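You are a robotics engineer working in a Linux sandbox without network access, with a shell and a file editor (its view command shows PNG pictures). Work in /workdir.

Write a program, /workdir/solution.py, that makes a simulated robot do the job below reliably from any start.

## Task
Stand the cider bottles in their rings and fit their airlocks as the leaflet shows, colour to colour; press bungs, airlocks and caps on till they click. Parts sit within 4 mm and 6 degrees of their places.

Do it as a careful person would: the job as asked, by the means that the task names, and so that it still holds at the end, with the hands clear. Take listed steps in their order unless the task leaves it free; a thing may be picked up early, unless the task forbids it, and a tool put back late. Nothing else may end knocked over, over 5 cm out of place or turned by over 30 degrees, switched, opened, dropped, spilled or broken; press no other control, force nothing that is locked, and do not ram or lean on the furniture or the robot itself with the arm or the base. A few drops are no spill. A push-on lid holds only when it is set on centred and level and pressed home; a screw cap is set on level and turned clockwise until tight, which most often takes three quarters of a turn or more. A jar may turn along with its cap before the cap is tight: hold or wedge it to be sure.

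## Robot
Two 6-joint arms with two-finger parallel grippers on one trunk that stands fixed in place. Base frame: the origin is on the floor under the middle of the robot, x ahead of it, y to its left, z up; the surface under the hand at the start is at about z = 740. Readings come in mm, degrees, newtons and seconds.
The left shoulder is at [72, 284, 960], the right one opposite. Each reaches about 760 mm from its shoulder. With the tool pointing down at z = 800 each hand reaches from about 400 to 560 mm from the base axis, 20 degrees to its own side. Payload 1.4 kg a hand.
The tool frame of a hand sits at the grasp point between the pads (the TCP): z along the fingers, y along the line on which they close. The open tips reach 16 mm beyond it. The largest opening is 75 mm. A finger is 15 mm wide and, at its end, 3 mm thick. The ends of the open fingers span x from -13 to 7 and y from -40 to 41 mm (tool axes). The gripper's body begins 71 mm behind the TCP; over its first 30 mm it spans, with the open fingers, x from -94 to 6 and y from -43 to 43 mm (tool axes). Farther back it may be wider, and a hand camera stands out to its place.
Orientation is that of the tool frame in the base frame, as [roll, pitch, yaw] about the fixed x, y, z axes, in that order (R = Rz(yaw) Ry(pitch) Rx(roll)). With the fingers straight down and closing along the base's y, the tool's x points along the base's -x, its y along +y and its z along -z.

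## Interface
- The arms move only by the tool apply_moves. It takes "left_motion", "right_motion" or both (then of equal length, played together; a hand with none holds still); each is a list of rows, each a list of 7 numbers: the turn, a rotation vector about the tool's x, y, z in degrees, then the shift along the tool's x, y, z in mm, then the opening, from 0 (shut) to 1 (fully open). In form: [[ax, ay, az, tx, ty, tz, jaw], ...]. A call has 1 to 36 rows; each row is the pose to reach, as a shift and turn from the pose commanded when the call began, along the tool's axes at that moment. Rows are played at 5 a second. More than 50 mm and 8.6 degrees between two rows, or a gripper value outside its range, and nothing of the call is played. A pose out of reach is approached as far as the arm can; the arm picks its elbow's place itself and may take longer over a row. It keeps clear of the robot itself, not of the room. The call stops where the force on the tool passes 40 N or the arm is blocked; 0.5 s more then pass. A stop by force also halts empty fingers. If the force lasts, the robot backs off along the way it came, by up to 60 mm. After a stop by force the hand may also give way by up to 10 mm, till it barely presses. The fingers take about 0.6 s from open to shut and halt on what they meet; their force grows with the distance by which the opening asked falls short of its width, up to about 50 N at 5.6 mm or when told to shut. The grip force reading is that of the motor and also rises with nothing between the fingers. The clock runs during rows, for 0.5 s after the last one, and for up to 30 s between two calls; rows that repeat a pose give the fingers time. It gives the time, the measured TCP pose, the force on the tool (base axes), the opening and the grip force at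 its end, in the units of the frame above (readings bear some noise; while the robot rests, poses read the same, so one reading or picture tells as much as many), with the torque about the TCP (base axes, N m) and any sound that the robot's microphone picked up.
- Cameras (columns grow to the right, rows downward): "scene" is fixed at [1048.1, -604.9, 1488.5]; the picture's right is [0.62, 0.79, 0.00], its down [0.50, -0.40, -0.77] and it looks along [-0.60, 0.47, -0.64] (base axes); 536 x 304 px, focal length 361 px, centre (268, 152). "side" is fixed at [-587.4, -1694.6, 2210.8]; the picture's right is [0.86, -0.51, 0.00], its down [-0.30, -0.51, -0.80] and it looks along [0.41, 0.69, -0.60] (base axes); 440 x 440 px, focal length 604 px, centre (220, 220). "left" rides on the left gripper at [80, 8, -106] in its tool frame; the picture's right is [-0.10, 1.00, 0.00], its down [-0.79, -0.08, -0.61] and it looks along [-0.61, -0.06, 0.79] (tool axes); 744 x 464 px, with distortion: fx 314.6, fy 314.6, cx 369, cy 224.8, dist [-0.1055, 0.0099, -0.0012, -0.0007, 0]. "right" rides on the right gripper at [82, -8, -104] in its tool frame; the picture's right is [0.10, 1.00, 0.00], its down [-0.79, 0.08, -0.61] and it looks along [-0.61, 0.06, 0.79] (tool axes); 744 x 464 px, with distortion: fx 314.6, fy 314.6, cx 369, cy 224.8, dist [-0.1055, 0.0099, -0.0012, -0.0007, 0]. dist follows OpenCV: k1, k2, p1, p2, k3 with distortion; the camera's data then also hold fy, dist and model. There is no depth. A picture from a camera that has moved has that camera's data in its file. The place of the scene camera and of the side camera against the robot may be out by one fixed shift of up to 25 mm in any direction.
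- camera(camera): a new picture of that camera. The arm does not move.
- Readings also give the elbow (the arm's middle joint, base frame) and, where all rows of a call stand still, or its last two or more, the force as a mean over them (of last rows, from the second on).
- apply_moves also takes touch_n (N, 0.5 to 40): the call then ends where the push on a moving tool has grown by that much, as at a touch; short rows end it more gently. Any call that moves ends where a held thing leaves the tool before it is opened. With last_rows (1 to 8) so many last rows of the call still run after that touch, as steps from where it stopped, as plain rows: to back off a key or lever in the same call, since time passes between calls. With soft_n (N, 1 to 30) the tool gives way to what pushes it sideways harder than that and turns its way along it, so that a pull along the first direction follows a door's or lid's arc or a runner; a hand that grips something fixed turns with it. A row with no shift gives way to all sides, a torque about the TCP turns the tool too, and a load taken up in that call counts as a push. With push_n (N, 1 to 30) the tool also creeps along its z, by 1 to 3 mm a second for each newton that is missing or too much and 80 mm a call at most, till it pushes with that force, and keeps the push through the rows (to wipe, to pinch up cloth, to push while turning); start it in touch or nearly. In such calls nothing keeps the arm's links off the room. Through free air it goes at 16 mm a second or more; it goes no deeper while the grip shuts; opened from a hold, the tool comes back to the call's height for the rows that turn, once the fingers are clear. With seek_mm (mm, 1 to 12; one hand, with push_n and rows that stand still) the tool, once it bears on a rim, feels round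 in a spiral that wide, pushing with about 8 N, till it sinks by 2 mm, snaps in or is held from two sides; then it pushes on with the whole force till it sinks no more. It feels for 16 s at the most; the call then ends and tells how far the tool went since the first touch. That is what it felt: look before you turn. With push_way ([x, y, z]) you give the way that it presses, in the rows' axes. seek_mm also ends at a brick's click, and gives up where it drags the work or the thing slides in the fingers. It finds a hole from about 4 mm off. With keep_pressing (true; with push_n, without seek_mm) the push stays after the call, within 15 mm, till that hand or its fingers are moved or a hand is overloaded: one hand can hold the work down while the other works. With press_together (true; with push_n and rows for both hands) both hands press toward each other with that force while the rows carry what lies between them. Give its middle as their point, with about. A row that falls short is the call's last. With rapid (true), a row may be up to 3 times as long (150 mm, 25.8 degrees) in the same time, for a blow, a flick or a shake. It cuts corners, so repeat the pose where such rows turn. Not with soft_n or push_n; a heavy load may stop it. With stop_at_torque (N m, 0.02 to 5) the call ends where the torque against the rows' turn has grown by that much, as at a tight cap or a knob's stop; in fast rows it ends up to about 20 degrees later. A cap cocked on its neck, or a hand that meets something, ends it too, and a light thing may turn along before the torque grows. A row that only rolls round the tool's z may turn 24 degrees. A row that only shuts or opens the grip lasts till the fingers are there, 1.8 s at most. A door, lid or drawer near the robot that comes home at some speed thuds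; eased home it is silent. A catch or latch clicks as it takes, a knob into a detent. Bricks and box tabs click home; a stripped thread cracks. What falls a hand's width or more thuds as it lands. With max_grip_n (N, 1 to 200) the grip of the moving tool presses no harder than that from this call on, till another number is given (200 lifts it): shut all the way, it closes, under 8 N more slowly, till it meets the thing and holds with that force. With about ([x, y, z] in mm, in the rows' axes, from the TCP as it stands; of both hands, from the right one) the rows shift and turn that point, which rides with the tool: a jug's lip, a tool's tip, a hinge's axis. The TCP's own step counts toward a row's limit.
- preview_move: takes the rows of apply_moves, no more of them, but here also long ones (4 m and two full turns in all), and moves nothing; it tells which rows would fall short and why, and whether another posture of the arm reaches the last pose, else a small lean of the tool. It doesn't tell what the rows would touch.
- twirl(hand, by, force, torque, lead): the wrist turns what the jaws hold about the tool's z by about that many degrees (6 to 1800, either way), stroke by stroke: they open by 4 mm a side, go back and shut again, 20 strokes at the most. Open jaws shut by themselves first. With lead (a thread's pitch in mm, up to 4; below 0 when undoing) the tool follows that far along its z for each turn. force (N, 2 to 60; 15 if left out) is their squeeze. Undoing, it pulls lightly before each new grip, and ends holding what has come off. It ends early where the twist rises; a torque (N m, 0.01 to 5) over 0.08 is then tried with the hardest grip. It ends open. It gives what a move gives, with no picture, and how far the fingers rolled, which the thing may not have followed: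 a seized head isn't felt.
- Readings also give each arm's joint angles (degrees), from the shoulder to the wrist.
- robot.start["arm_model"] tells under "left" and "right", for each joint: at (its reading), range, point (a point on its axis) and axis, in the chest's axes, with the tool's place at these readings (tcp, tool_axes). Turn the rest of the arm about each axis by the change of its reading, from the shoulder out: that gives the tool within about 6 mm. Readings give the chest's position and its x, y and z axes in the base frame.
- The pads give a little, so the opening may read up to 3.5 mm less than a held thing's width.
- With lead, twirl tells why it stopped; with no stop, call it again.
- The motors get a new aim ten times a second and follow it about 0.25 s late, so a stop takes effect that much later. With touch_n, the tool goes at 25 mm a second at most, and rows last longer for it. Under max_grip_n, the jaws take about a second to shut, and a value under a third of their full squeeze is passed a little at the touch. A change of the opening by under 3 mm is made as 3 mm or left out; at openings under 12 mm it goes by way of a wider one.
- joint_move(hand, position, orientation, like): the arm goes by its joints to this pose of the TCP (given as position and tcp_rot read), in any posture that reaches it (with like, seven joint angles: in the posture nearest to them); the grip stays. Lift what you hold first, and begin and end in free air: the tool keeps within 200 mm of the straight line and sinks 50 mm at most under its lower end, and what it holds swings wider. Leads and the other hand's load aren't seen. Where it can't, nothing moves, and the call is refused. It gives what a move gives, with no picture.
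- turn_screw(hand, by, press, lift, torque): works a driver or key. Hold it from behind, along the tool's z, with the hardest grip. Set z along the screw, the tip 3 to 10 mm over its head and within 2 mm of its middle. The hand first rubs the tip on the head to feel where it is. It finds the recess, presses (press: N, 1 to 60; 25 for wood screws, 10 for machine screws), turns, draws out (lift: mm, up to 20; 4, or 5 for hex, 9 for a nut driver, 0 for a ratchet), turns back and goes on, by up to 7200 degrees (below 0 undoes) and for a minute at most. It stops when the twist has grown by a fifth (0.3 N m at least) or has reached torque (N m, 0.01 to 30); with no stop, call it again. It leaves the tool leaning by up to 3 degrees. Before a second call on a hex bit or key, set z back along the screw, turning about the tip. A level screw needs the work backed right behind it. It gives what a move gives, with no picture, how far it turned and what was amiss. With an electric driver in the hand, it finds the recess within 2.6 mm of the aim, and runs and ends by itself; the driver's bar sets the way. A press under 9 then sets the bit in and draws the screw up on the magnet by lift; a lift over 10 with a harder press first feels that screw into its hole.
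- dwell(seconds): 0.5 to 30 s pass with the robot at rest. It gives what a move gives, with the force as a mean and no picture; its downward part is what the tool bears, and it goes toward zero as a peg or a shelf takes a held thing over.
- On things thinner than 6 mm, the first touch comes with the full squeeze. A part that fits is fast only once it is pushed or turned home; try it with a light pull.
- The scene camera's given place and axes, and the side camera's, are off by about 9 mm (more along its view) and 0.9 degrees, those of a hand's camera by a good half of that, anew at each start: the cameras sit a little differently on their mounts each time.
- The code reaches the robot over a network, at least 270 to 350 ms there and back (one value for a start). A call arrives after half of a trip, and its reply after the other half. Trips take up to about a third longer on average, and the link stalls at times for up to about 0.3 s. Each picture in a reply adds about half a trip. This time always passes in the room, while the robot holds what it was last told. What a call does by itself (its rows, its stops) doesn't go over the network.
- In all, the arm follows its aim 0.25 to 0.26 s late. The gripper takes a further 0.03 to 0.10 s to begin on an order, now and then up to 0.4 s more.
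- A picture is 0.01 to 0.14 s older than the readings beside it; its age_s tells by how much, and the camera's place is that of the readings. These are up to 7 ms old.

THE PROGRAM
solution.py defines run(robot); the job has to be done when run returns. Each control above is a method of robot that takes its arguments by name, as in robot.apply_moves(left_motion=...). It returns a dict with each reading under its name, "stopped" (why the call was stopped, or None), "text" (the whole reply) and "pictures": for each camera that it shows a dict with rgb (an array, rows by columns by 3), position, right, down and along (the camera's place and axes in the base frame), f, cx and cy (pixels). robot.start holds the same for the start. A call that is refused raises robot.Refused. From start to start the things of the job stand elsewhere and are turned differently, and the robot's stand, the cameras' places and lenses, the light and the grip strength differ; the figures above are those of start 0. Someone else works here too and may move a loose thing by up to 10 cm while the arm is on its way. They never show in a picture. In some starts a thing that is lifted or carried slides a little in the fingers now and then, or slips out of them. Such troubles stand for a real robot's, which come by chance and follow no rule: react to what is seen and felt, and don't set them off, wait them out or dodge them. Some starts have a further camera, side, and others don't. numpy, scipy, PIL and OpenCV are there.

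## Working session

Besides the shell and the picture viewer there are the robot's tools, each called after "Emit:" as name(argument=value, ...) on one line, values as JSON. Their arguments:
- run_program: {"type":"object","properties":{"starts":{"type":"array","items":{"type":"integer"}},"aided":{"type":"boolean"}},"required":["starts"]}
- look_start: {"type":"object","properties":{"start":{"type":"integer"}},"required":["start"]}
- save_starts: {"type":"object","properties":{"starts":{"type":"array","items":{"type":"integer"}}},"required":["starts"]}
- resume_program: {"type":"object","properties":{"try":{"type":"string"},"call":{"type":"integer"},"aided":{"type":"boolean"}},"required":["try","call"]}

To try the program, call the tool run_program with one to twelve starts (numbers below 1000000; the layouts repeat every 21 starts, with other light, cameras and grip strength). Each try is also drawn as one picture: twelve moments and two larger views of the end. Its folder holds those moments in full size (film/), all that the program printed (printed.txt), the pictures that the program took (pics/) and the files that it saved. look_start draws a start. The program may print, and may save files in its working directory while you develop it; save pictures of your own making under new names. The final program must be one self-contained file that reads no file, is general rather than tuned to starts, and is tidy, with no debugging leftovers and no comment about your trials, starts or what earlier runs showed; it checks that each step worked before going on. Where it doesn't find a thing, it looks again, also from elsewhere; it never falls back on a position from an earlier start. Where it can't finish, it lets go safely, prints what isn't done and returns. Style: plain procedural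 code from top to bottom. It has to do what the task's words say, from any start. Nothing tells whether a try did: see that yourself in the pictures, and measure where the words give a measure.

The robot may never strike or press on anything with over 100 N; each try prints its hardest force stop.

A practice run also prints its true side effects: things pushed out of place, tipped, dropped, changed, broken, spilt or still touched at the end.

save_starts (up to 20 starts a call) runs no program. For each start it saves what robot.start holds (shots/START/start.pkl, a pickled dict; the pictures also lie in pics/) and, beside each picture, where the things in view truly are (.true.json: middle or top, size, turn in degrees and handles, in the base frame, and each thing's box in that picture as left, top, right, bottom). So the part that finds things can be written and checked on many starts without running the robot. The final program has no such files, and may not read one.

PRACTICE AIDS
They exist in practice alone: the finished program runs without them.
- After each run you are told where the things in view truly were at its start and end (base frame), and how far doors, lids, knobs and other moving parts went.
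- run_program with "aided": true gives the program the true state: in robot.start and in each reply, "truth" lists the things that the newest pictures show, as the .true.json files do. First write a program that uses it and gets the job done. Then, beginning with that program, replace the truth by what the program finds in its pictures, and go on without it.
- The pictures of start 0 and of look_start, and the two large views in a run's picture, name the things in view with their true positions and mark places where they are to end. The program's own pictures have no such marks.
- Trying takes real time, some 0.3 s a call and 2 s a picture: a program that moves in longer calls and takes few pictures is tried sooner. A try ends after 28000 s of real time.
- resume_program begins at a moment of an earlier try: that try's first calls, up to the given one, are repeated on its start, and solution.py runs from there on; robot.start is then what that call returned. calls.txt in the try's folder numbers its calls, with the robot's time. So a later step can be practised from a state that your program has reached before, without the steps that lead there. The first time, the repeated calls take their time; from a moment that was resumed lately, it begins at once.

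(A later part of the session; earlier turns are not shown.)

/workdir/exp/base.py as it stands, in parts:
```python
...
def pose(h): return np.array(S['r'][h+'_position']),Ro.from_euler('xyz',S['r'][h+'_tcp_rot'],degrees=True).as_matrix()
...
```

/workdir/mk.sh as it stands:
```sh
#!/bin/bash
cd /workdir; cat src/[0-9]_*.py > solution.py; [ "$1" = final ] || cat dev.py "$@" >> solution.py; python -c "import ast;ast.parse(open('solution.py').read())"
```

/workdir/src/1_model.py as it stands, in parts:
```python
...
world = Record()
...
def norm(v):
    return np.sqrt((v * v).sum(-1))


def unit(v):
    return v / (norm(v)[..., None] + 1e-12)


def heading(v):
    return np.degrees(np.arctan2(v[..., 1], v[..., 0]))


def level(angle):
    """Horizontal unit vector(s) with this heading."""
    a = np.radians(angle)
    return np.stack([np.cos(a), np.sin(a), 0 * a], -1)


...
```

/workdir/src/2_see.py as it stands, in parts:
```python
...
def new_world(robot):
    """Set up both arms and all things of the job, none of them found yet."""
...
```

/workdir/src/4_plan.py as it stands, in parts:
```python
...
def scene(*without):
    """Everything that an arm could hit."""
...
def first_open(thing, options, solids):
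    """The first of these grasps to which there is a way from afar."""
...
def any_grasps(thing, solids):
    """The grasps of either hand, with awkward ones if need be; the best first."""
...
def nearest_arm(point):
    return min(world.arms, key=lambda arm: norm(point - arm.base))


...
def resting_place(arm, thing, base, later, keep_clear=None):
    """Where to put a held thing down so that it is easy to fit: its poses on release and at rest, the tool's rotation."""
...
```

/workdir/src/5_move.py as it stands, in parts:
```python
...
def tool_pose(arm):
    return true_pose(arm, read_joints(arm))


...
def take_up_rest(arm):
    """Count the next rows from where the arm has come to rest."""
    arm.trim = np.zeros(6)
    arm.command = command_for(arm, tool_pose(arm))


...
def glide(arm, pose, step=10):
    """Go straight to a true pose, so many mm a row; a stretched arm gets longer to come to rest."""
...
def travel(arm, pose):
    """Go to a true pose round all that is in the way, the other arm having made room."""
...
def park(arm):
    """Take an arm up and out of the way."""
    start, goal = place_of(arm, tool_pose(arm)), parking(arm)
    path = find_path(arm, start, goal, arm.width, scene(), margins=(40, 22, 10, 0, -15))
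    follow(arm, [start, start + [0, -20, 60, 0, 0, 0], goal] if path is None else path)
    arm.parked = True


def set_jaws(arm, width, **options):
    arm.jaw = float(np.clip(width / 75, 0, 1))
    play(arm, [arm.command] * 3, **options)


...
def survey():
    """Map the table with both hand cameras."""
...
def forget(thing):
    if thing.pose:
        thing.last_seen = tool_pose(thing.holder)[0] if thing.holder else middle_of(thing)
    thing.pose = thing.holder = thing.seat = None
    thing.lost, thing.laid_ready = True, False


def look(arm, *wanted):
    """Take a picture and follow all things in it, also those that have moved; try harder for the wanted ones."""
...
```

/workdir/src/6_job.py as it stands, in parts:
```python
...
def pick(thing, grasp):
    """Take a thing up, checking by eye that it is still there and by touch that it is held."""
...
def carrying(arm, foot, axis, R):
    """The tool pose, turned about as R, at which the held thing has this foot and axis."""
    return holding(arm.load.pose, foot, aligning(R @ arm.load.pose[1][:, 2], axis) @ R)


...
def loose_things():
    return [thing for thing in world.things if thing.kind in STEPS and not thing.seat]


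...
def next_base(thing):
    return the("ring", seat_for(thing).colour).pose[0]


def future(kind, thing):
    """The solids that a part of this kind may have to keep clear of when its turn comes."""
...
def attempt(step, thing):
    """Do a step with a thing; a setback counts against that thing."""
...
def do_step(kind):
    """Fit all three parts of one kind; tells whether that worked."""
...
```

```bash
cd /workdir && cat src/6_job.py; cat dev.py
```

```text
# ---------------------------------------------------------------- taking and putting down

def pick(thing, grasp):
    """Take a thing up, checking by eye that it is still there and by touch that it is held."""
    arm = grasp.arm
    planned = goal = compose(ground_frame(thing.pose), grasp.tool)
    arm.jaw = grasp.width / 75
    travel(arm, (goal[0] + STANDOFF * way_back(goal[1], thing.kind), goal[1]))
    for back in (22, 0):
        loosen(thing, [1, 1, 0, 0, 0, 0])
        view = look(arm, thing)
        if not thing.seen and (back or outline(view, thing, thing.pose).share > 0.5):
            forget(thing)
            raise Setback("it is not where it was")
        goal = compose(ground_frame(thing.pose), grasp.tool)
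        if norm(goal[0] - planned[0]) > 10 or norm(angles(goal[1].T @ planned[1])) > 10:
            raise Setback("it has moved")
        if room_at(arm, goal, grasp.width, thing) < -2:
            raise Setback("something is in the way")
        glide(arm, (goal[0] + back * way_back(goal[1], thing.kind), goal[1]))
    settle(arm, goal, 0.9, 4)
    miss = compose(invert(tool_pose(arm)), goal)[0]
    if norm(miss) > 5:
        raise Setback("the fingers did not get round it")
    set_jaws(arm, 0, max_grip_n=HOLD[thing.kind][2])
    if not -8 < arm.width - grasp.girth < 5:
        set_jaws(arm, grasp.width)
        raise Setback("the fingers missed it")
    assume(thing, (grasp.held[0] + miss * [1, 0, 1], grasp.held[1]), [1, 0.7, 1, 1.5, 3, 1.5], arm)
    thing.squash = np.clip(1 - (arm.width + 1.5) / grasp.girth, 0, 0.15) * (thing.kind == "bung")
    arm.load, arm.burden, thing.seat = thing, BOTTLE_WEIGHT * (thing.kind == "bottle"), None
    glide(arm, (goal[0] + 35 * Z, goal[1]), 6)
    check_load(arm)


def lose_load(arm):
    """Note that the held part has gone: into its seat if it was right above it, else to somewhere below."""
    thing, seat = arm.load, seat_for(arm.load)
    if norm((foot_of(arm) - seat.pose[0])[:2]) < 10:
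        set_on(thing, seat)
    else:
        forget(thing)
    arm.load, arm.burden, arm.trim = None, 0.0, np.zeros(6)


def check_load(arm):
    if arm.width < 6:
        lose_load(arm)
        raise Setback("it slipped from the fingers")
    loosen(arm.load, [0.3, 0.1, 0.3, 0.3, 0.7, 0.3])


def carrying(arm, foot, axis, R):
    """The tool pose, turned about as R, at which the held thing has this foot and axis."""
    return holding(arm.load.pose, foot, aligning(R @ arm.load.pose[1][:, 2], axis) @ R)


def let_go(arm, sigma):
    """Open the fingers where the held thing is and draw back."""
    thing, (p, R) = arm.load, tool_pose(arm)
    assume(thing, compose((p, R), thing.pose), sigma)
    if arm.burden:
        arm.burden, arm.trim = 0.0, np.zeros(6)
        glide(arm, (p, R))
    arm.load = None
    set_jaws(arm, arm.width + 20)
    glide(arm, (p + 30 * way_back(R, thing.kind), R))


def foot_of(arm):
    return compose(tool_pose(arm), arm.load.pose)[0]


def put_down(arm, keep_clear=None):
    """Put the held thing on the table where it is easy to take again."""
    thing = arm.load
    look(arm, thing)
    (foot, attitude), rest, R = resting_place(arm, thing, next_base(thing), future(thing.kind, thing), keep_clear)
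    travel(arm, carrying(arm, foot + 25 * Z, attitude[:, 2], R))
    check_load(arm)
    look(arm, thing)
    above = carrying(arm, foot + 6 * Z, attitude[:, 2], R)
    glide(arm, above)
    settle(arm, above, 1.5)
    glide(arm, carrying(arm, foot - 0.8 * Z, attitude[:, 2], R), 3)
    let_go(arm, [1] * 6)
    thing.laid_ready, spread = thing.kind != "bottle", 3 + between(attitude[:, 2], rest[1][:, 2]) / 6
    assume(thing, rest, [spread, spread, 0.4, 0.3, 0.3, 0] if is_standing(rest) else [spread, spread, 1, 2, 2, 5])


def tow(thing, arm, pose, pull):
    """Drag a part closer with the shut fingertips resting on it."""
    (p, R), planned = pose, thing.pose[0]
    arm.jaw = 0.6
    travel(arm, (p + 45 * way_back(R), R))
    loosen(thing, [1, 1, 0, 0, 0, 0])
    look(arm, thing)
    if not thing.seen:
        forget(thing)
        raise Setback("it is not where it was")
    if norm(thing.pose[0] - planned) > 10:
        raise Setback("it has moved")
    p, arm.jaw = p + thing.pose[0] - planned, 0.0
    glide(arm, (p + 12 * Z, R))
    settle(arm, (p + 12 * Z, R), 2)
    way = [p + 4 * Z, p, p, p] + [p + pull * share for share in eased(14)] + [p + pull] * 2
    forces = np.r_[0, 0.3, 0.7, np.ones(len(way) - 3)] * TOWING_PUSH
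    commands = [command_for(arm, (point, R)) for point in way]
    play(arm, [q + force * bearing(arm, q, point) for q, force, point in zip(commands, forces, way)])
    play(arm, [command_for(arm, (p + pull + Z * up, R)) for up in (0, 10, 25, 40)])
    set_jaws(arm, 45)
    assume(thing, moved(thing.pose, np.r_[pull, 0 * X]), [5, 5, 0.4, 0.3, 0.3, 0 if is_standing(thing.pose) else 10])
    look(arm, thing)
    if not thing.seen:
        forget(thing)
    elif norm(thing.pose[0] - planned) < 15:
        raise Setback("it did not come along")


def relay(thing, keep_clear=None, depth=0):
    """Bring a thing to a handier place, first taking away what is in the way."""
    for planner in (any_grasp, towing):
        way = planner(thing, scene(thing))
        if way and planner is towing:
            return tow(thing, *way)
        if way:
            pick(thing, way)
            return put_down(way.arm, keep_clear)
        others = sorted((other for other in loose_things() if other is not thing and other.pose),
                        key=lambda other: norm(middle_of(other) - middle_of(thing)))[:7]
        if depth < 2 and planner(thing, scene(thing, *others)):
            for other in others[::-1]:
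                rest = [kept for kept in others if kept is not other]
                if planner(thing, scene(thing, *rest)):
                    others = rest
            return relay(min(others, key=lambda other: any_grasp(other, scene(other)) is None), thing, depth + 1)
    raise Setback("no hand can get at it")


# ---------------------------------------------------------------- fitting

# Where to try a seat's mouth, one after another: so far beyond and to the left of where it is seen.
DODGES = ((-0.3, 0), (-1.7, 0), (1.3, 0), (-3.2, 0), (-1, 1.3), (-1, -1.3), (1, 1.3), (1, -1.3), (3, 0), (0, 0),
          (-3, 1.5), (-3, -1.5), (3, 1.5), (3, -1.5))


def loose_things():
    return [thing for thing in world.things if thing.kind in STEPS and not thing.seat]


def seat_for(thing):
    """The ring or bottle on which a part belongs."""
    if thing.kind == "float":
        return next(the("bottle", colour) for colour in COLOURS if "float" not in the("bottle", colour).stack)
    return the("ring" if thing.kind == "bottle" else "bottle", thing.colour)


def next_base(thing):
    return the("ring", seat_for(thing).colour).pose[0]


def future(kind, thing):
    """The solids that a part of this kind may have to keep clear of when its turn comes."""
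    solids = scene(*[other for other in world.things if other.kind in STEPS])
    for colour in COLOURS:
        stack = STEPS[:STEPS.index(kind) + (colour != seat_for(thing).colour)]
        solids += solids_of(the("bottle", colour), the("ring", colour).pose, stack) if stack else []
    return solids


def set_on(thing, seat):
    thing.seat, lean = seat, LEAN[thing.kind]
    assume(thing, (on_axis(seat, SEAT[thing.kind]), np.eye(3)), [1.5, 1.5, 1, lean, lean, 0])


def take_aim(arm, seat, R):
    """Hover over a seat till the picture shows the held part straight above it."""
    height = MOUTH[arm.load.kind] + HOVER
    for _ in range(3):
        over = carrying(arm, on_axis(seat, height), Z, R)
        glide(arm, over)
        check_load(arm)
        look(arm, arm.load, seat)
        if norm(carrying(arm, on_axis(seat, height), Z, R)[0] - over[0]) < 3:
            break
    if not arm.load.seen:
        raise Setback("the held part is not seen")


def dip(arm, mouth, R):
    """Lower the held part straight into a mouth, a little way."""
    close = carrying(arm, mouth + 4 * Z, Z, R)
    glide(arm, close, 5)
    settle(arm, close, 1.0 if arm.load.kind == "float" else 0.6, 5)
    play(arm, [command_for(arm, carrying(arm, mouth - Z * depth, Z, R)) for depth in (0.5, 5)])


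def hook_on(arm, mouth, R):
    """Hook the near edge of the held cap over a rim, draw it up against the cup and swing it down."""
    ahead = level(heading(R[:, 1]) - 90)
    steps = ((-4, 9, 1), (-4, 1.5, 1), (-1, 1.2, 1), (2, 1, 1), (2, 0, 0.7), (2, -1.5, 0.4), (1.5, -3, 0.1), (1, -5, 0))
    poses = [carrying(arm, mouth + forth * ahead + up * Z, Z - ahead * share * np.tan(np.radians(HOOK)), R)
             for forth, up, share in steps]
    glide(arm, poses[0], 5)
    glide(arm, poses[1], 4)
    settle(arm, poses[1], 0.8)
    play(arm, [command_for(arm, pose) for pose in poses[2:]])


def sink(arm, seat, R, dodge):
    """Lower a part that has entered its seat all the way; tells whether it went down, and straight."""
    thing, goal = arm.load, on_axis(seat, RELEASE[arm.load.kind])
    glide(arm, carrying(arm, goal - Z + dodge, Z, R), 3)
    if thing.kind != "float":
        loosen(thing, [1.5, 0.3, 1.5, 1, 4, 1])
        look(arm, thing, seat)
    foot, attitude = compose(tool_pose(arm), thing.pose)
    if (foot - goal)[2] < (MOUTH[thing.kind] - RELEASE[thing.kind]) / 2 and between(attitude[:, 2], Z) < 8:
        return True
    glide(arm, moved(tool_pose(arm), np.r_[12 * Z, 0 * X]), 4)
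    return False


def insert(arm, seat):
    """Set the held part on its seat, aiming by eye and feeling round where it lands on the rim."""
    thing = arm.load
    kind = thing.kind
    look(arm, thing)
    way = fitting(arm, kind, thing.pose, seat.pose[0], scene(), 2)
    if way is None:
        raise Setback("it lies badly in the fingers")
    R = way[1]
    ahead, left = level(heading(R[:, 1]) - np.array([90, 0]))
    travel(arm, carrying(arm, on_axis(seat, MOUTH[kind] + HOVER) - 30 * ahead, Z, R))
    check_load(arm)
    loosen(seat, [0.7, 0.7, 0, 0, 0, 0])
    view = look(arm, thing, seat)
    missed = not seat.seen and kind != "bottle" and outline(view, seat, seat.pose).share > 0.5
    for count, (forth, across) in enumerate(DODGES):
        take_aim(arm, seat, R)
        if count == 0 and missed and not seat.seen:
            raise Setback("its bottle is not seen")
        if room_at(arm, carrying(arm, on_axis(seat, RELEASE[kind]), Z, R), GIRTH[kind] + 20) < -3:
            raise Setback("it lies badly in the fingers")
        dodge = (forth * ahead + across * left) * (1.5 if kind in ("bottle", "float") else 1)
        mouth = on_axis(seat, MOUTH[kind]) + dodge
        (hook_on if kind == "cap" and count % 4 != 3 else dip)(arm, mouth, R)
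        if (mouth - foot_of(arm))[2] > 2 and sink(arm, seat, R, dodge / 2):
            let_go(arm, [1] * 6)
            return set_on(thing, seat)
        loosen(thing, [0.2, 0, 0.2, 0, 2, 0])
    raise Setback("it does not go in")


def push_until_click(arm, lever):
    """Push down ever harder at this point of the tool, holding it steady sideways, then ease off."""
    clicks, start, (p, R) = world.clicks, arm.command, arm.reading
    point = p + R @ lever
    J = jacobian(arm, read_joints(arm), point)
    push, steer = bearing(arm, read_joints(arm), point), np.zeros(6)
    for force in np.arange(3, 43, 3):
        play(arm, [start + push * (force - 1.5) + steer, start + push * force + steer])
        if world.clicks > clicks:
            break
        now = arm.reading
        drift = np.r_[(point - now[0] - now[1] @ lever) * [1, 1, 0], angles(R @ now[1].T) / 2]
        steer += 0.7 * np.linalg.lstsq(J, drift, rcond=None)[0]
    play(arm, [start + (arm.command - start) * share for share in np.linspace(0.9, 0, 8)])
    return world.clicks > clicks


def press(thing, handy):
    """Press a part that sits on its stack till it clicks."""
    kind, bottle = thing.kind, thing.seat
    arm, (p, R), width = pressing(kind, bottle.pose[0], scene(thing, bottle), handy)
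    offset = p - bottle.pose[0] - Z * SEAT[kind]
    arm.jaw = width / 75
    travel(arm, (p + Z * PRESS_GAP[kind], R))
    view = look(arm, thing, bottle)
    if not thing.seen and not find_askew(view, thing):
        forget(thing)
        raise Setback("it is not on its bottle")
    if norm(thing.pose[0] - on_axis(bottle, SEAT[kind])) > 6 or between(thing.pose[1][:, 2], Z) > 12:
        thing.seat = None
        raise Setback("it sits askew")
    lean = aligning(Z, thing.pose[1][:, 2])
    goal = compose((thing.pose[0], lean), (offset + Z * 4 * (kind != "airlock"), R))
    glide(arm, goal, 6)
    settle(arm, goal, 1.0)
    if kind == "airlock":
        set_jaws(arm, 0, max_grip_n=35)
    glide(arm, (on_axis(bottle, SEAT[kind]) + offset, R), 2)
    clicked = push_until_click(arm, R.T @ (Z * PRESS[kind][0] - offset))
    if kind == "airlock":
        set_jaws(arm, width)
    glide(arm, (p + Z * PRESS_GAP[kind], R))
    loosen(bottle, [0.7, 0.7, 0, 0, 0, 0])
    if not clicked:
        raise Setback("no click")


def confirm(thing, arm):
    """Make sure that a part which has been set on its seat is home, and count it to its stack."""
    if thing.kind in PRESS:
        press(thing, arm)
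    elif thing.kind == "bottle":
        look(arm, thing)
        if not thing.seen or norm((thing.pose[0] - thing.seat.pose[0])[:2]) > 5:
            forget(thing)
            raise Setback("it does not stand in its ring")
    else:
        cup = on_axis(thing.seat, MOUTH["float"])
        views = (look_at(cup, heading(cup - arm.base) + swing, thing.seat) for swing in (0, 50))
        if not any(thing.seat.seen and shows_float(view, thing.seat) for view in views):
            forget(thing)
            raise Setback("it is not in its cup")
    if thing.kind != "bottle":
        thing.seat.stack.append(thing.kind)
        thing.pose = None
    thing.fitted = True


# ---------------------------------------------------------------- the job

def endangered():
    """A loose part that would be hard to get at once the bottles and their fittings stand in its way."""
    for thing in loose_things():
        if thing.pose and thing.failures < 4 and norm(thing.pose[0] - thing.safe_at) > 5:
            later = any_grasp(thing, future(thing.kind, thing))
            now = later and later.cost > 6 and any_grasp(thing, scene(thing))
            if not later or (now and now.cost < later.cost - 3):
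                return thing
            thing.safe_at = thing.pose[0]


def advance(thing):
    """Take the next step with this part."""
    if thing.seat:
        return confirm(thing, min(world.arms, key=lambda arm: arm.parked))
    if not thing.pose:
        return search(thing)
    seat, solids = seat_for(thing), scene(thing)
    grasp = first_open(thing, direct_grasps(thing, thing.pose, seat.pose[0], solids, solids), solids)
    if not grasp:
        return relay(thing)
    fallen = is_fallen_bottle(thing, thing.pose)
    pick(thing, grasp)
    return put_down(grasp.arm) if fallen else insert(grasp.arm, seat)


def recover():
    """After a setback, note what has left the fingers and lift the working hand clear."""
    for arm in world.arms:
        if not arm.parked:
            if arm.load and arm.width < 6:
                lose_load(arm)
            if not arm.load and arm.jaw == 0:
                set_jaws(arm, arm.width + 20)
            p, R = tool_pose(arm)
            if room_at(arm, (p, R), arm.width) < 15:
                glide(arm, (p + 30 * way_back(R), R))
            if not arm.load and norm(forward(arm, arm.command)[0] - arm.reading[0]) > 6:
                take_up_rest(arm)


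def attempt(step, thing):
    """Do a step with a thing; a setback counts against that thing."""
    try:
        step(thing)
    except (Setback, world.robot.Refused) as setback:
        print(f"{thing.colour} {thing.kind}: {setback}")
        thing.failures += 1
        try:
            recover()
        except (Setback, world.robot.Refused) as setback:
            print(f"drawing back: {setback}")


def next_part(kind):
    """The part of this kind to go on with: one that is under way or laid ready, else the one farthest off."""
    parts = [thing for thing in world.things if thing.kind == kind and not thing.fitted]
    return min(parts, default=None, key=lambda thing: (
        not thing.seat, thing.failures // 2, thing.pose is None, not thing.laid_ready,
        -min(norm((thing.pose[0] - arm.base)[:2]) for arm in world.arms) if thing.pose else 0))


def do_step(kind):
    """Fit all three parts of one kind; tells whether that worked."""
    for _ in range(80):
        thing = next_part(kind)
        if thing is None or thing.failures > 10:
            return thing is None
        held = [arm.load for arm in world.arms if arm.load]
        lost = [part for part in loose_things() if part.lost and not part.pose]
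        unsure = [part for part in loose_things() if part.pose and not part.ends_known]
        if held:
            attempt(lambda part: put_down(part.holder), held[0])
        elif lost:
            attempt(search, lost[0])
        elif unsure:
            attempt(inspect, unsure[0])
        elif not thing.seat and (risky := endangered()):
            attempt(relay, risky)
        else:
            attempt(advance, thing)
    return False


def run(robot):
    new_world(robot)
    try:
        survey()
        all(do_step(kind) for kind in STEPS)
        for arm in world.arms:
            if arm.load:
                attempt(lambda part: put_down(part.holder), arm.load)
            park(arm)
    except (Setback, robot.Refused) as setback:
        print(f"Stopped: {setback}")
    undone = [f"{thing.colour} {thing.kind}" for thing in world.things if thing.kind in STEPS and not thing.fitted]
    print("Not fitted: " + ", ".join(undone) if undone else "All three bottles are fitted.")


# ======== development wrapper
import pickle as _pk, time as _time, traceback as _tb
_LOG, _TRACE = [], []
def _truth(thing):
    T = [t for t in (world.reply.get("truth") or []) if t["name"].split()[-1] == thing.kind and (thing.colour in ("white", "yellow") or t["name"].startswith(thing.colour))]
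    if not T: return ""
    pose = compose(tool_pose(thing.holder), thing.pose) if thing.holder else thing.pose
    if pose is None: return " true%s" % [t["centre"] for t in T]
    c = middle_of(thing, pose); t = min(T, key=lambda t: norm(np.array(t["centre"]) - c))
    return " est%s t%.0f err%s t%s" % (c.round(1), between(pose[1][:, 2], Z), (c - t["centre"]).round(1), t["tilt"])
def _say(*a): _TRACE.append("%3d %6.1f " % (len(_LOG), world.reply["t"]) + " ".join(map(str, a)))
def _name(t): return t.kind[:3] + "-" + t.colour[0] if hasattr(t, "kind") else t.name if hasattr(t, "name") else ""
_ask = ask
_CAP = [1150, 16]
def ask(control, **kw):
    if len(_LOG) >= _CAP[0] or sum("PRINT" in x for x in _TRACE) > _CAP[1]: raise KeyError("dev cap")
    reply = _ask(control, **kw)
    r = dict(reply); world.reply = {**world.reply, **r}
    r["pictures"] = {k: dict(p, rgb=cv2.imencode(".png", np.ascontiguousarray(p["rgb"]), [cv2.IMWRITE_PNG_COMPRESSION, 1])[1]) for k, p in (r.get("pictures") or {}).items()}
    _LOG.append((kw, r))
    if r.get("heard") or r.get("stopped"): _say("   HEARD/STOP", r.get("heard"), r.get("stopped"))
    return reply
def _wrap(name, after=None):
    f = globals()[name]
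    def g(*a, **k):
        if not after: _say(name, *[_name(x) for x in a], a[1].info.round() if name == "pick" else "")
        r = f(*a, **k)
        if after: _say("  ", name, after(r, *a))
        return r
    globals()[name] = g
for _n in ("inspect", "tow", "pick", "put_down", "insert", "press", "search", "recover", "survey"): _wrap(_n)
_fits = {}
_fit = fit
def fit(view, thing, reach=None):
    m = _fit(view, thing, reach); _fits[thing.slot] = m; return m
def _m(t): m = t.seen or _fits.get(t.slot); return "[%.2f n%d s%.1f]" % (m.score, m.count, m.surprise) if m else "[none]"
_wrap("look", lambda r, arm, *w: " | ".join(_name(t) + ("" if t.seen else " UNSEEN") + _m(t) + _truth(t) for t in w))
_wrap("settle", lambda r, arm, pose, *a: "miss%s trim%s" % ((tool_pose(arm)[0] - pose[0]).round(1), arm.trim.round(1)))
for _n in ("dip", "hook_on"): _wrap(_n, lambda r, arm, mouth, R: "%s %s" % ((mouth - foot_of(arm))[2] > 2, (foot_of(arm) - mouth).round(1)))
_wrap("sink", lambda r, *a: r); _wrap("find_slid", lambda r, v, t: "%s %s" % (r and round(r.score, 2), _truth(t)))
_wrap("shows_float", lambda r, v, b: "%s %s" % (r, sample(v.rgb, project(v, on_axis(b, 221) + np.outer([4, 0], unit((b.pose[0] - v.camera[0]) * [1, 1, 0])) - np.outer([0, 25], Z))).round().tolist())); _wrap("find_askew", lambda r, v, t: "%s %s" % (bool(r), _truth(t)))
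_wrap("set_jaws", lambda r, arm, *a: "w%.1f f%.1f" % (arm.width, world.reply[arm.name + "_finger_force"]))
_wrap("push_until_click", lambda r, *a: r)
_wrap("locate", lambda r, t, *a: "%s %s %s" % (_name(t), r and round(r.score, 2), _truth(t)))
_print = print
def print(*a): _say("PRINT", *a); _print(*[str(x)[:110] for x in a])
_run = run
def run(robot):
    t0 = _time.process_time(); np.set_printoptions(suppress=True, linewidth=200)
    start = dict(robot.start, pictures={k: dict(p, rgb=None) for k, p in robot.start["pictures"].items()}); world.reply = robot.start
    try: _run(robot)
    except Exception: _print(_tb.format_exc()[-900:] if 'dev cap' not in _tb.format_exc()[-30:] else 'DEV CAP')
    _print("calls %d pics %d t %.0f cpu %.0f" % (len(_LOG), sum("camera" in k for k, _ in _LOG), world.reply["t"], _time.process_time() - t0))
    open("trace.txt", "w").write("\n".join(_TRACE) + "\n"); _pk.dump((start, _LOG), open("log.pkl", "wb"))
```

```bash
cd /workdir && cat mock.py; cat exp/tumble.py; ls exp; cat replay.py; cat off.py
```

```text
from off import *
import traceback, top
from scipy.spatial.transform import Rotation as Ro
class Refused(Exception): pass
def mock_run(i,verbose=False):
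    global look,survey,search,play
    survey_world(i); rb=world.robot
    arms,things,cov,leaf=pickle.load(open(f'/workdir/maps/{i}.pkl','rb'))
    stats=Record(calls=0,rows=0,pics=0,log=[],worst=99)
    def set_reply(arm,q):
        arm.reading=forward(arm,q)
    def m_play(arm,commands,**o):
        c=np.array(commands); over=max(norm(forward(arm,x)[0]-forward(arm,within_limits(x))[0]) for x in c)
        if over>4 and not stats.pressing: stats.log.append(f'LIMIT{over:.0f}')
        q=within_limits(c[-1]); arm.command=q; arm.parked=False; stats.calls+=1; stats.rows+=len(c)
        set_reply(arm,q+arm.burden*bearing(arm,q,forward(arm,q)[0]))
        arm.width=arm.jaw*75 if arm.jaw else stats.girth
    stats.pressing=False; stats.girth=34
    def m_look(arm,*w):
        stats.pics+=1
        for t in w: t.seen=True
    def m_survey():
        for a,b in zip(world.arms,arms): a.errors=b.errors
        for arm in world.arms: park(arm)
        for a,b in zip(world.things,things): a.pose=b.pose
        for k,c,p,R in true_things(util.truth(i)):
            if k in('cap','bottle') and the(k,c).pose is None: the(k,c).pose=(p,R)
        world.leaflet=leaf; world.table=table_grid()
    def m_push(arm,lever): stats.calls+=8; stats.rows+=24; return True
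    G=globals(); import off
    o_pick,o_put=ORIG['pick'],ORIG['put_down']
    def m_pick(t,g):
        stats.girth=g.girth; stats.log.append(f'{t.kind[:3]}-{t.colour[0]}:{g.arm.name[0]}{g.info[1]:.0f}'+(f'b{g.info[2]:.0f}s{g.info[3]:.0f}h{g.info[4]:.0f}' if g.info[2] or g.info[3] or g.girth==17 else '')+(f'~{g.info[6]:.0f}' if g.info[6] else '')); o_pick(t,g)
    def m_put(a,k=None):
        stats.log[-1]+='>'
        if len(stats.log)>3 and len(set(stats.log[-3:]))==1:
            pickle.dump((world.arms,world.things,world.cov,world.leaflet,world.table),open(f'/tmp/loop{i}.pkl','wb')); util.sheet([top.top_view()],f'view/loop{i}.png',1); raise KeyboardInterrupt
        o_put(a,k)
    def m_path(arm,a,b,w,S,load=None,upright=False):
        r=ORIG['find_path'](arm,a,b,w,S,load,upright)
        if r is None and load is not None:
            stats.log.append(f'NOPATH{a.round()}{b.round()}{clearance(arm,*poses_at(arm,np.array([a,b])),w,S,load).round()}'); pickle.dump((arm,a,b,w,S,load,upright),open(f'/tmp/path{i}.pkl','wb')); raise KeyboardInterrupt
        return r
    off.find_path=m_path
    def m_tow(t,a,pose,pull): stats.log.append(f'TOW{t.kind}{place_of(a,pose)[3:].round()}{pull.round()}'); ORIG['tow'](t,a,pose,pull)
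    off.tow=m_tow
    def m_print(*a): stats.log.append('['+' '.join(map(str,a))+']')
    off.__dict__.update(play=m_play,shows_float=lambda *a:True,look=m_look,survey=m_survey,push_until_click=m_push,pick=m_pick,put_down=m_put,print=m_print)
    t0=time.time()
    try: off.run(rb)
    except KeyboardInterrupt: pass
    except Exception: traceback.print_exc()
    print(f'L{i}',' '.join(stats.log[:70]).replace('[All three bottles are fitted.]','OK'),f'| {stats.calls}c {stats.rows}r {stats.pics}p {time.time()-t0:.0f}s',flush=True)
ORIG=dict(tow=tow,find_path=find_path,pick=pick,put_down=put_down)
for i in map(int,sys.argv[1:]): mock_run(i)
_ways = ways_to_rest
def _lay(thing, leans, tilts):
    global ways_to_rest
    opts = [g for g in any_grasps(thing, scene(thing)) if tilts(g)]
    g = first_open(thing, opts, scene(thing)); pick(thing, g)
    ways_to_rest = lambda t: [w for w in _ways(t) if w[0] in leans]
    try: put_down(g.arm)
    finally: ways_to_rest = _ways
def _run(robot):
    new_world(robot); survey()
    far = [t for t in loose_things() if t.pose and t.kind in ("cap", "bung") and norm((t.pose[0] - nearest_arm(t.pose[0]).base)[:2]) > 683]
    if far:
        t = far[0]
        for k in range(4):
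            w = towing(t, scene(t)) if t.pose else None
            attempt((lambda t: tow(t, *w)) if w and k == 0 else relay if t.pose else search, t)
            if t.laid_ready: break
        return
    for kind in ("float", "bung"):
        t = min((t for t in loose_things() if t.kind == kind and t.pose), key=lambda t: abs(norm((t.pose[0] - nearest_arm(t.pose[0]).base)[:2]) - 480))
        attempt(lambda t: _lay(t, (90, -90), lambda g: g.info[1] >= 46), t)
        if kind == "float":
            for sign in (1, -1):
                az = heading(-sign * t.pose[1][:, 2]); _say("END", sign)
                attempt(lambda t: look_at(middle_of(t) + sign * 22 * t.pose[1][:, 2], az, t), t)
            attempt(lambda t: _lay(t, (180,), lambda g: -34 < wrap(upright_tilt(g.held[1][:, 2]) + 180) < 54), t)
            _say("INV"); attempt(lambda t: look_at(middle_of(t), heading(middle_of(t) - nearest_arm(t.pose[0]).base), t), t)
        for k in range(4):
            if t.pose and t.pose[1][2, 2] > 0.9 and not t.holder: break
            attempt(relay if t.pose and not t.holder else (lambda t: put_down(t.holder)) if t.holder else search, t)
        if t.pose: attempt(lambda t: look_at(middle_of(t), heading(middle_of(t) - nearest_arm(t.pose[0]).base), t), t)
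base.py
cal.py
e1.py
e10.py
e11.py
e2.py
e3.py
e4.py
e5.py
e6.py
e7.py
e8.py
e9.py
prev.py
tumble.py
wrist.py
"""python replay.py RUN n1 n2 ... : replays a run's own program on its log; pickles the world just before calls n (1-based) are answered"""
import sys,glob,pickle,cv2,os,copy
d=glob.glob(f'/workdir/runs/{sys.argv[1]}*')[0]; stops=sorted(map(int,sys.argv[2:]))
start,LOG=pickle.load(open(d+'/log.pkl','rb'))
src=open(d+'/solution.py').read()
G={'__name__':'__main__'}; exec(compile(src,'sol','exec'),G); Record=G['Record']; G['_print']=lambda *a:None
class Done(BaseException): pass
class Rb:
    class Refused(Exception): pass
    n=0
    def call(s,**kw):
        s.n+=1
        if s.n in stops:
            w=G['world']; pickle.dump({k:v for k,v in vars(w).items() if k not in('robot','reply')},open(f'/tmp/w_{sys.argv[1]}_{s.n}.pkl','wb'))
            if s.n==stops[-1]: raise Done
        if s.n>len(LOG): print('past end'); raise Done
        k,r=LOG[s.n-1]
        if set(k)!=set(kw): print('diverged',s.n); raise Done
        return dict(r,pictures={h:dict(p,rgb=cv2.imdecode(p['rgb'],cv2.IMREAD_UNCHANGED)) for h,p in r['pictures'].items()})
    camera=apply_moves=call
rb=Rb(); rb.start=start; os.chdir('/tmp')
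try: G['run'](rb)
except Done: pass
import sys, glob, time, pickle
import util
for f in sorted(glob.glob('/workdir/src/[0-9]_*.py')): exec(compile(open(f).read(),f,'exec'))
np.set_printoptions(precision=2,suppress=True,linewidth=190)
def views_of(L):
    V=[]
    for l in L:
        take_readings(l['r']); V.append(make_view(world.arms[l['hand']=='right'],l['pic']))
    return V
def true_things(T):
    out=[]
    for t in T:
        w=t['name'].split(); kind=w[-1]; colour={'float':'white','rack':'yellow'}.get(kind,w[0]); c=np.array(t['centre'],float)
        if kind=='airlock': R=turn(Z*(t['yaw']+90))@turn(Y*-t['tilt']); p=c-41*R[:,2]
        else: R=turn(Z*t['yaw']); p=c.copy(); p[2]=t['foot_top_z'][0]
        out.append((kind,colour,p,R))
    return out
def draw(view,lines,scale=1):
    im=cv2.resize(view.rgb,None,fx=scale,fy=scale,interpolation=cv2.INTER_CUBIC)
    for px,col in lines:
        for u,v in px: cv2.circle(im,(int((u+.5)*scale),int((v+.5)*scale)),0 if scale<2 else 1,col,-1)
    return im
def anchor(i,kinds=('bung','cap','bottle','airlock','float')):
    T=true_things(util.truth(i)); used=[]
    for k,c,p,R in T:
        if k not in kinds: continue
        t=next((t for t in world.things if t.kind==k and t.colour==c and t.pose is None),None)
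        if t is not None and not any(u==(k,c) and norm(p-q)<5 for u,q in used): assume(t,(p,R),[.3,.3,.3,.3,.3,.3]); used.append(((k,c),p))
def overlay(view,scale=1,things=None):
    place_camera(view); mark_hidden(view); lines=[]
    for t in things or world.things:
        if t.pose:
            l=outline(view,t,pose_in(view,t))
            if len(l.points):
                o,f=edge_offsets(view,t.colour,l,2); g=f&(abs(o)<1)
                lines+=[(l.pixels[g],(255,255,0)),(l.pixels[~g],(255,0,255))]
    im=draw(view,lines,scale)
    for c in cv2.findContours(view.behind_hand,cv2.RETR_LIST,cv2.CHAIN_APPROX_NONE)[0]: cv2.polylines(im,[c*scale],True,(0,255,255))
    return im
def load_map(i):
    world.arms,world.things,world.cov,world.leaflet=pickle.load(open(f'/workdir/maps/{i}.pkl','rb'))
    for k,c,p,R in true_things(util.truth(i)):
        if k in('cap','bottle') and the(k,c).pose is None: the(k,c).pose=(p,R)

def survey_world(i):
    L=util.survey(i); new_world(Record(start=dict(L[0]['r'],pictures={h:next(l['pic'] for l in L if l['hand']==h) for h in('left','right')}),Refused=ValueError)); return L
```

```bash
cd /workdir && sed -i 's/def m_path(arm,a,b,w,S,load=None,upright=False):/def m_path(arm,a,b,w,S,load=None,upright=False,**k):/; s/r=ORIG\[.find_path.\](arm,a,b,w,S,load,upright)/r=ORIG["find_path"](arm,a,b,w,S,load,upright,**k)/' mock.py && time python mock.py 1 14 2>&1 | cut -c1-600
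```

```text
L1 bun-r:r28> bot-g:l36 bot-b:l36 bot-r:l36 bun-r:l16 bun-g:r52~15> bun-g:l16 bun-b:r40 air-r:r16> air-r:l-24 air-g:r-16 air-b:r16> air-b:l-24 flo-w:l56 flo-w:l50 flo-w:l36 cap-b:r46 cap-r:l24 cap-g:l42 OK | 410c 2600r 118p 42s
L14 cap-b:l32> bot-b:l36 bot-r:l36 bot-g:l36 bun-r:l50 bun-g:l28 bun-b:l16 air-r:l40b-10s-30h56> air-r:l-20 air-g:r16> air-g:l-24 air-b:l16> air-b:l-24 flo-w:l20 flo-w:l32 flo-w:l24 cap-b:l24 cap-g:l20 cap-r:l20 OK | 401c 2353r 118p 50s
real	1m32.174s
user	1m22.969s
sys	0m0.509s
```

```bash
cd /workdir && cat > exp/topple.py <<'EOF'
def _topple(thing):
    g = first_open(thing, [g for g in any_grasps(thing, scene(thing)) if 16 <= g.info[1] <= 30], scene(thing)); pick(thing, g); arm = g.arm
    look(arm, thing)
    (foot, att), rest, R = resting_place(arm, thing, next_base(thing), future("bottle", thing))
    travel(arm, carrying(arm, foot + 45 * Z, Z, R))
    ahead = level(heading(R[:, 1]) - 90); left = level(heading(R[:, 1]))
    axis = unit(Z + 0.75 * ahead)
    glide(arm, carrying(arm, foot + 45 * Z - 50 * ahead, axis, R))
    glide(arm, carrying(arm, foot + 21 * Z - 50 * ahead, axis, R), 4)
    arm.jaw = 1.0
    try: set_jaws(arm, 75)
    except Setback: pass
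    forget(thing); arm.load = None; arm.burden = 0.0; take_up_rest(arm)
    p, R = tool_pose(arm); glide(arm, (p + 60 * Z, R))
def _run(robot):
    new_world(robot); survey()
    t = min((t for t in loose_things() if t.kind == "bottle" and t.pose), key=lambda t: abs(norm((t.pose[0] - nearest_arm(t.pose[0]).base)[:2]) - 450))
    attempt(_topple, t)
    for o in world.things:
        if o.kind == "bottle" and o is not t: o.fitted = True
    global endangered
    endangered = lambda: None
    do_step("bottle")
    for arm in world.arms: park(arm)
EOF
bash mk.sh exp/topple.py
```

```text
(no output)
```

Emit:
run_program(starts=[232,235,240,245], aided=true)

```text
start 232: the program ran to its end; ended at 292 s after 132 calls; force stops 0; side effects: none; picture: runs/029_start232/film.png
truly, at the start (base frame, mm): red trial bottle middle [383.0, 270.0, 812.0], turned 114.0 degrees; airlock float middle [385.0, 109.0, 762.0], turned 156.0 degrees; green trial bottle middle [633.0, 67.0, 812.0], turned -15.0 degrees; airlock float middle [437.0, -283.0, 762.0], turned 41.0 degrees; blue trial bottle middle [666.0, 365.0, 812.0], turned 40.0 degrees; airlock float middle [503.0, -267.0, 762.0], turned 58.0 degrees; red bung middle [576.0, -28.0, 753.0], turned -114.0 degrees; red airlock middle [452.0, -200.0, 757.0], turned -46.0 degrees; red airlock cap middle [372.0, -11.0, 747.0], turned -5.0 degrees; green bung middle [728.0, -132.0, 753.0], turned -27.0 degrees; green airlock middle [400.0, -365.0, 757.0], turned 130.0 degrees; green airlock cap middle [285.0, -328.0, 747.0], turned 9.0 degrees; blue bung middle [694.0, -278.0, 753.0], turned -174.0 degrees; blue airlock middle [339.0, -335.0, 757.0], turned -46.0 degrees; blue airlock cap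 middle [672.0, -54.0, 747.0], turned 130.0 degrees
truly, at the end (base frame, mm): red trial bottle middle [499.0, 200.0, 832.0], turned 132.0 degrees; airlock float middle [385.0, 109.0, 762.0], turned 156.0 degrees; green trial bottle middle [633.0, 67.0, 812.0], turned -15.0 degrees; airlock float middle [437.0, -283.0, 762.0], turned 41.0 degrees; blue trial bottle middle [666.0, 365.0, 812.0], turned 40.0 degrees; airlock float middle [503.0, -267.0, 762.0], turned 58.0 degrees; red bung middle [576.0, -28.0, 753.0], turned -114.0 degrees; red airlock middle [452.0, -200.0, 757.0], turned -46.0 degrees; red airlock cap middle [372.0, -11.0, 747.0], turned -5.0 degrees; green bung middle [728.0, -132.0, 753.0], turned -27.0 degrees; green airlock middle [400.0, -365.0, 757.0], turned 130.0 degrees; green airlock cap middle [285.0, -328.0, 747.0], turned 9.0 degrees; blue bung middle [694.0, -278.0, 753.0], turned -174.0 degrees; blue airlock middle [339.0, -335.0, 757.0], turned -46.0 degrees; blue airlock cap middle [672.0, -54.0, 747.0], turned 130.0 degrees
red bottle: it has moved
calls 132 pics 42 t 292 cpu 29

start 235: the program ran to its end; ended at 441 s after 222 calls; force stops 0; side effects: none; picture: runs/029_start235/film.png
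truly, at the start (base frame, mm): red trial bottle middle [329.0, 678.0, 812.0], turned 75.0 degrees; airlock float middle [726.0, 338.0, 762.0], turned -26.0 degrees; green trial bottle middle [-4.0, 742.0, 812.0], turned 27.0 degrees; airlock float middle [488.0, 293.0, 762.0], turned 170.0 degrees; blue trial bottle middle [74.0, 649.0, 812.0], turned -171.0 degrees; airlock float middle [388.0, 488.0, 762.0], turned -143.0 degrees; red bung middle [565.0, 44.0, 753.0], turned 175.0 degrees; red airlock middle [415.0, 274.0, 757.0], turned -98.0 degrees; red airlock cap middle [762.0, 189.0, 747.0], turned 41.0 degrees; green bung middle [542.0, 524.0, 753.0], turned 126.0 degrees; green airlock middle [520.0, 426.0, 757.0], turned 73.0 degrees; green airlock cap middle [508.0, 204.0, 747.0], turned 159.0 degrees; blue bung middle [418.0, 106.0, 753.0], turned -105.0 degrees; blue airlock middle [488.0, 600.0, 758.0], turned 126.0 degrees; blue airlock cap middle [484.0, 545.0, 747.0], turned 132.0 degrees
truly, at the end (base frame, mm): red trial bottle middle [329.0, 678.0, 812.0], turned 75.0 degrees; airlock float middle [726.0, 338.0, 762.0], turned -26.0 degrees; green trial bottle middle [318.0, 458.0, 832.0], turned 2.0 degrees; airlock float middle [488.0, 293.0, 762.0], turned 170.0 degrees; blue trial bottle middle [74.0, 649.0, 812.0], turned -171.0 degrees; airlock float middle [388.0, 488.0, 762.0], turned -143.0 degrees; red bung middle [565.0, 44.0, 753.0], turned 175.0 degrees; red airlock middle [415.0, 274.0, 757.0], turned -98.0 degrees; red airlock cap middle [762.0, 189.0, 747.0], turned 41.0 degrees; green bung middle [542.0, 524.0, 753.0], turned 126.0 degrees; green airlock middle [520.0, 426.0, 757.0], turned 73.0 degrees; green airlock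 cap middle [508.0, 204.0, 747.0], turned 159.0 degrees; blue bung middle [418.0, 106.0, 753.0], turned -105.0 degrees; blue airlock middle [488.0, 600.0, 758.0], turned 126.0 degrees; blue airlock cap middle [484.0, 545.0, 747.0], turned 132.0 degrees
calls 222 pics 69 t 441 cpu 44

start 240: the program ran to its end; ended at 320 s after 162 calls; force stops 0; side effects: none; picture: runs/029_start240/film.png
truly, at the start (base frame, mm): red trial bottle middle [308.0, 357.0, 812.0], turned 43.0 degrees; airlock float middle [593.0, 228.0, 762.0], turned -39.0 degrees; green trial bottle middle [421.0, 272.0, 812.0], turned -125.0 degrees; airlock float middle [595.0, -16.0, 762.0], turned 85.0 degrees; blue trial bottle middle [365.0, 156.0, 812.0], turned -176.0 degrees; airlock float middle [710.0, -34.0, 762.0], turned 113.0 degrees; red bung middle [542.0, -431.0, 753.0], turned -129.0 degrees; red airlock middle [469.0, -431.0, 757.0], turned -168.0 degrees; red airlock cap middle [434.0, -288.0, 747.0], turned 81.0 degrees; green bung middle [683.0, -269.0, 753.0], turned -126.0 degrees; green airlock middle [552.0, -303.0, 757.0], turned 151.0 degrees; green airlock cap middle [359.0, 38.0, 747.0], turned -154.0 degrees; blue bung middle [678.0, 39.0, 753.0], turned 162.0 degrees; blue airlock middle [426.0, -196.0, 757.0], turned -142.0 degrees; blue airlock cap middle [282.0, -67.0, 747.0], turned -26.0 degrees
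truly, at the end (base frame, mm): red trial bottle middle [308.0, 357.0, 812.0], turned 43.0 degrees; airlock float middle [593.0, 228.0, 762.0], turned -39.0 degrees; green trial bottle middle [500.0, 101.0, 832.0], turned -121.0 degrees; airlock float middle [595.0, -16.0, 762.0], turned 85.0 degrees; blue trial bottle middle [365.0, 156.0, 812.0], turned -176.0 degrees; airlock float middle [710.0, -34.0, 762.0], turned 113.0 degrees; red bung middle [542.0, -431.0, 753.0], turned -129.0 degrees; red airlock middle [469.0, -431.0, 757.0], turned -168.0 degrees; red airlock cap middle [434.0, -288.0, 747.0], turned 81.0 degrees; green bung middle [683.0, -269.0, 753.0], turned -126.0 degrees; green airlock middle [552.0, -303.0, 757.0], turned 151.0 degrees; green airlock cap middle [359.0, 38.0, 747.0], turned -154.0 degrees; blue bung middle [678.0, 39.0, 753.0], turned 162.0 degrees; blue airlock middle [426.0, -196.0, 757.0], turned -142.0 degrees; blue airlock cap middle [282.0, -67.0, 747.0], turned -26.0 degrees
calls 162 pics 46 t 320 cpu 31

start 245: the program ran to its end; ended at 276 s after 129 calls; force stops 0; side effects: none; picture: runs/029_start245/film.png
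truly, at the start (base frame, mm): red trial bottle middle [368.0, 550.0, 812.0], turned 108.0 degrees; airlock float middle [358.0, 218.0, 762.0], turned 39.0 degrees; green trial bottle middle [354.0, 387.0, 812.0], turned -4.0 degrees; airlock float middle [605.0, 234.0, 762.0], turned 9.0 degrees; blue trial bottle middle [604.0, 587.0, 812.0], turned -83.0 degrees; airlock float middle [438.0, -203.0, 762.0], turned -47.0 degrees; red bung middle [683.0, -26.0, 753.0], turned 3.0 degrees; red airlock middle [684.0, 112.0, 757.0], turned -55.0 degrees; red airlock cap middle [298.0, 132.0, 747.0], turned -91.0 degrees; green bung middle [529.0, -97.0, 753.0], turned -172.0 degrees; green airlock middle [473.0, 3.0, 757.0], turned 82.0 degrees; green airlock cap middle [387.0, 12.0, 747.0], turned 8.0 degrees; blue bung middle [445.0, -88.0, 753.0], turned -100.0 degrees; blue airlock middle [298.0, 134.0, 771.0], turned -143.0 degrees; blue airlock cap middle [681.0, 290.0, 747.0], turned -100.0 degrees
truly, at the end (base frame, mm): red trial bottle middle [499.0, 399.0, 832.0], turned 63.0 degrees; airlock float middle [358.0, 218.0, 762.0], turned 39.0 degrees; green trial bottle middle [354.0, 387.0, 812.0], turned -4.0 degrees; airlock float middle [605.0, 234.0, 762.0], turned 9.0 degrees; blue trial bottle middle [604.0, 587.0, 812.0], turned -83.0 degrees; airlock float middle [438.0, -203.0, 762.0], turned -47.0 degrees; red bung middle [683.0, -26.0, 753.0], turned 3.0 degrees; red airlock middle [684.0, 112.0, 757.0], turned -55.0 degrees; red airlock cap middle [298.0, 132.0, 747.0], turned -91.0 degrees; green bung middle [529.0, -97.0, 753.0], turned -172.0 degrees; green airlock middle [473.0, 3.0, 757.0], turned 82.0 degrees; green airlock cap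 middle [387.0, 12.0, 747.0], turned 8.0 degrees; blue bung middle [445.0, -88.0, 753.0], turned -100.0 degrees; blue airlock middle [298.0, 134.0, 771.0], turned -143.0 degrees; blue airlock cap middle [681.0, 290.0, 747.0], turned -100.0 degrees
red bottle: it has moved
calls 129 pics 43 t 275 cpu 30
```

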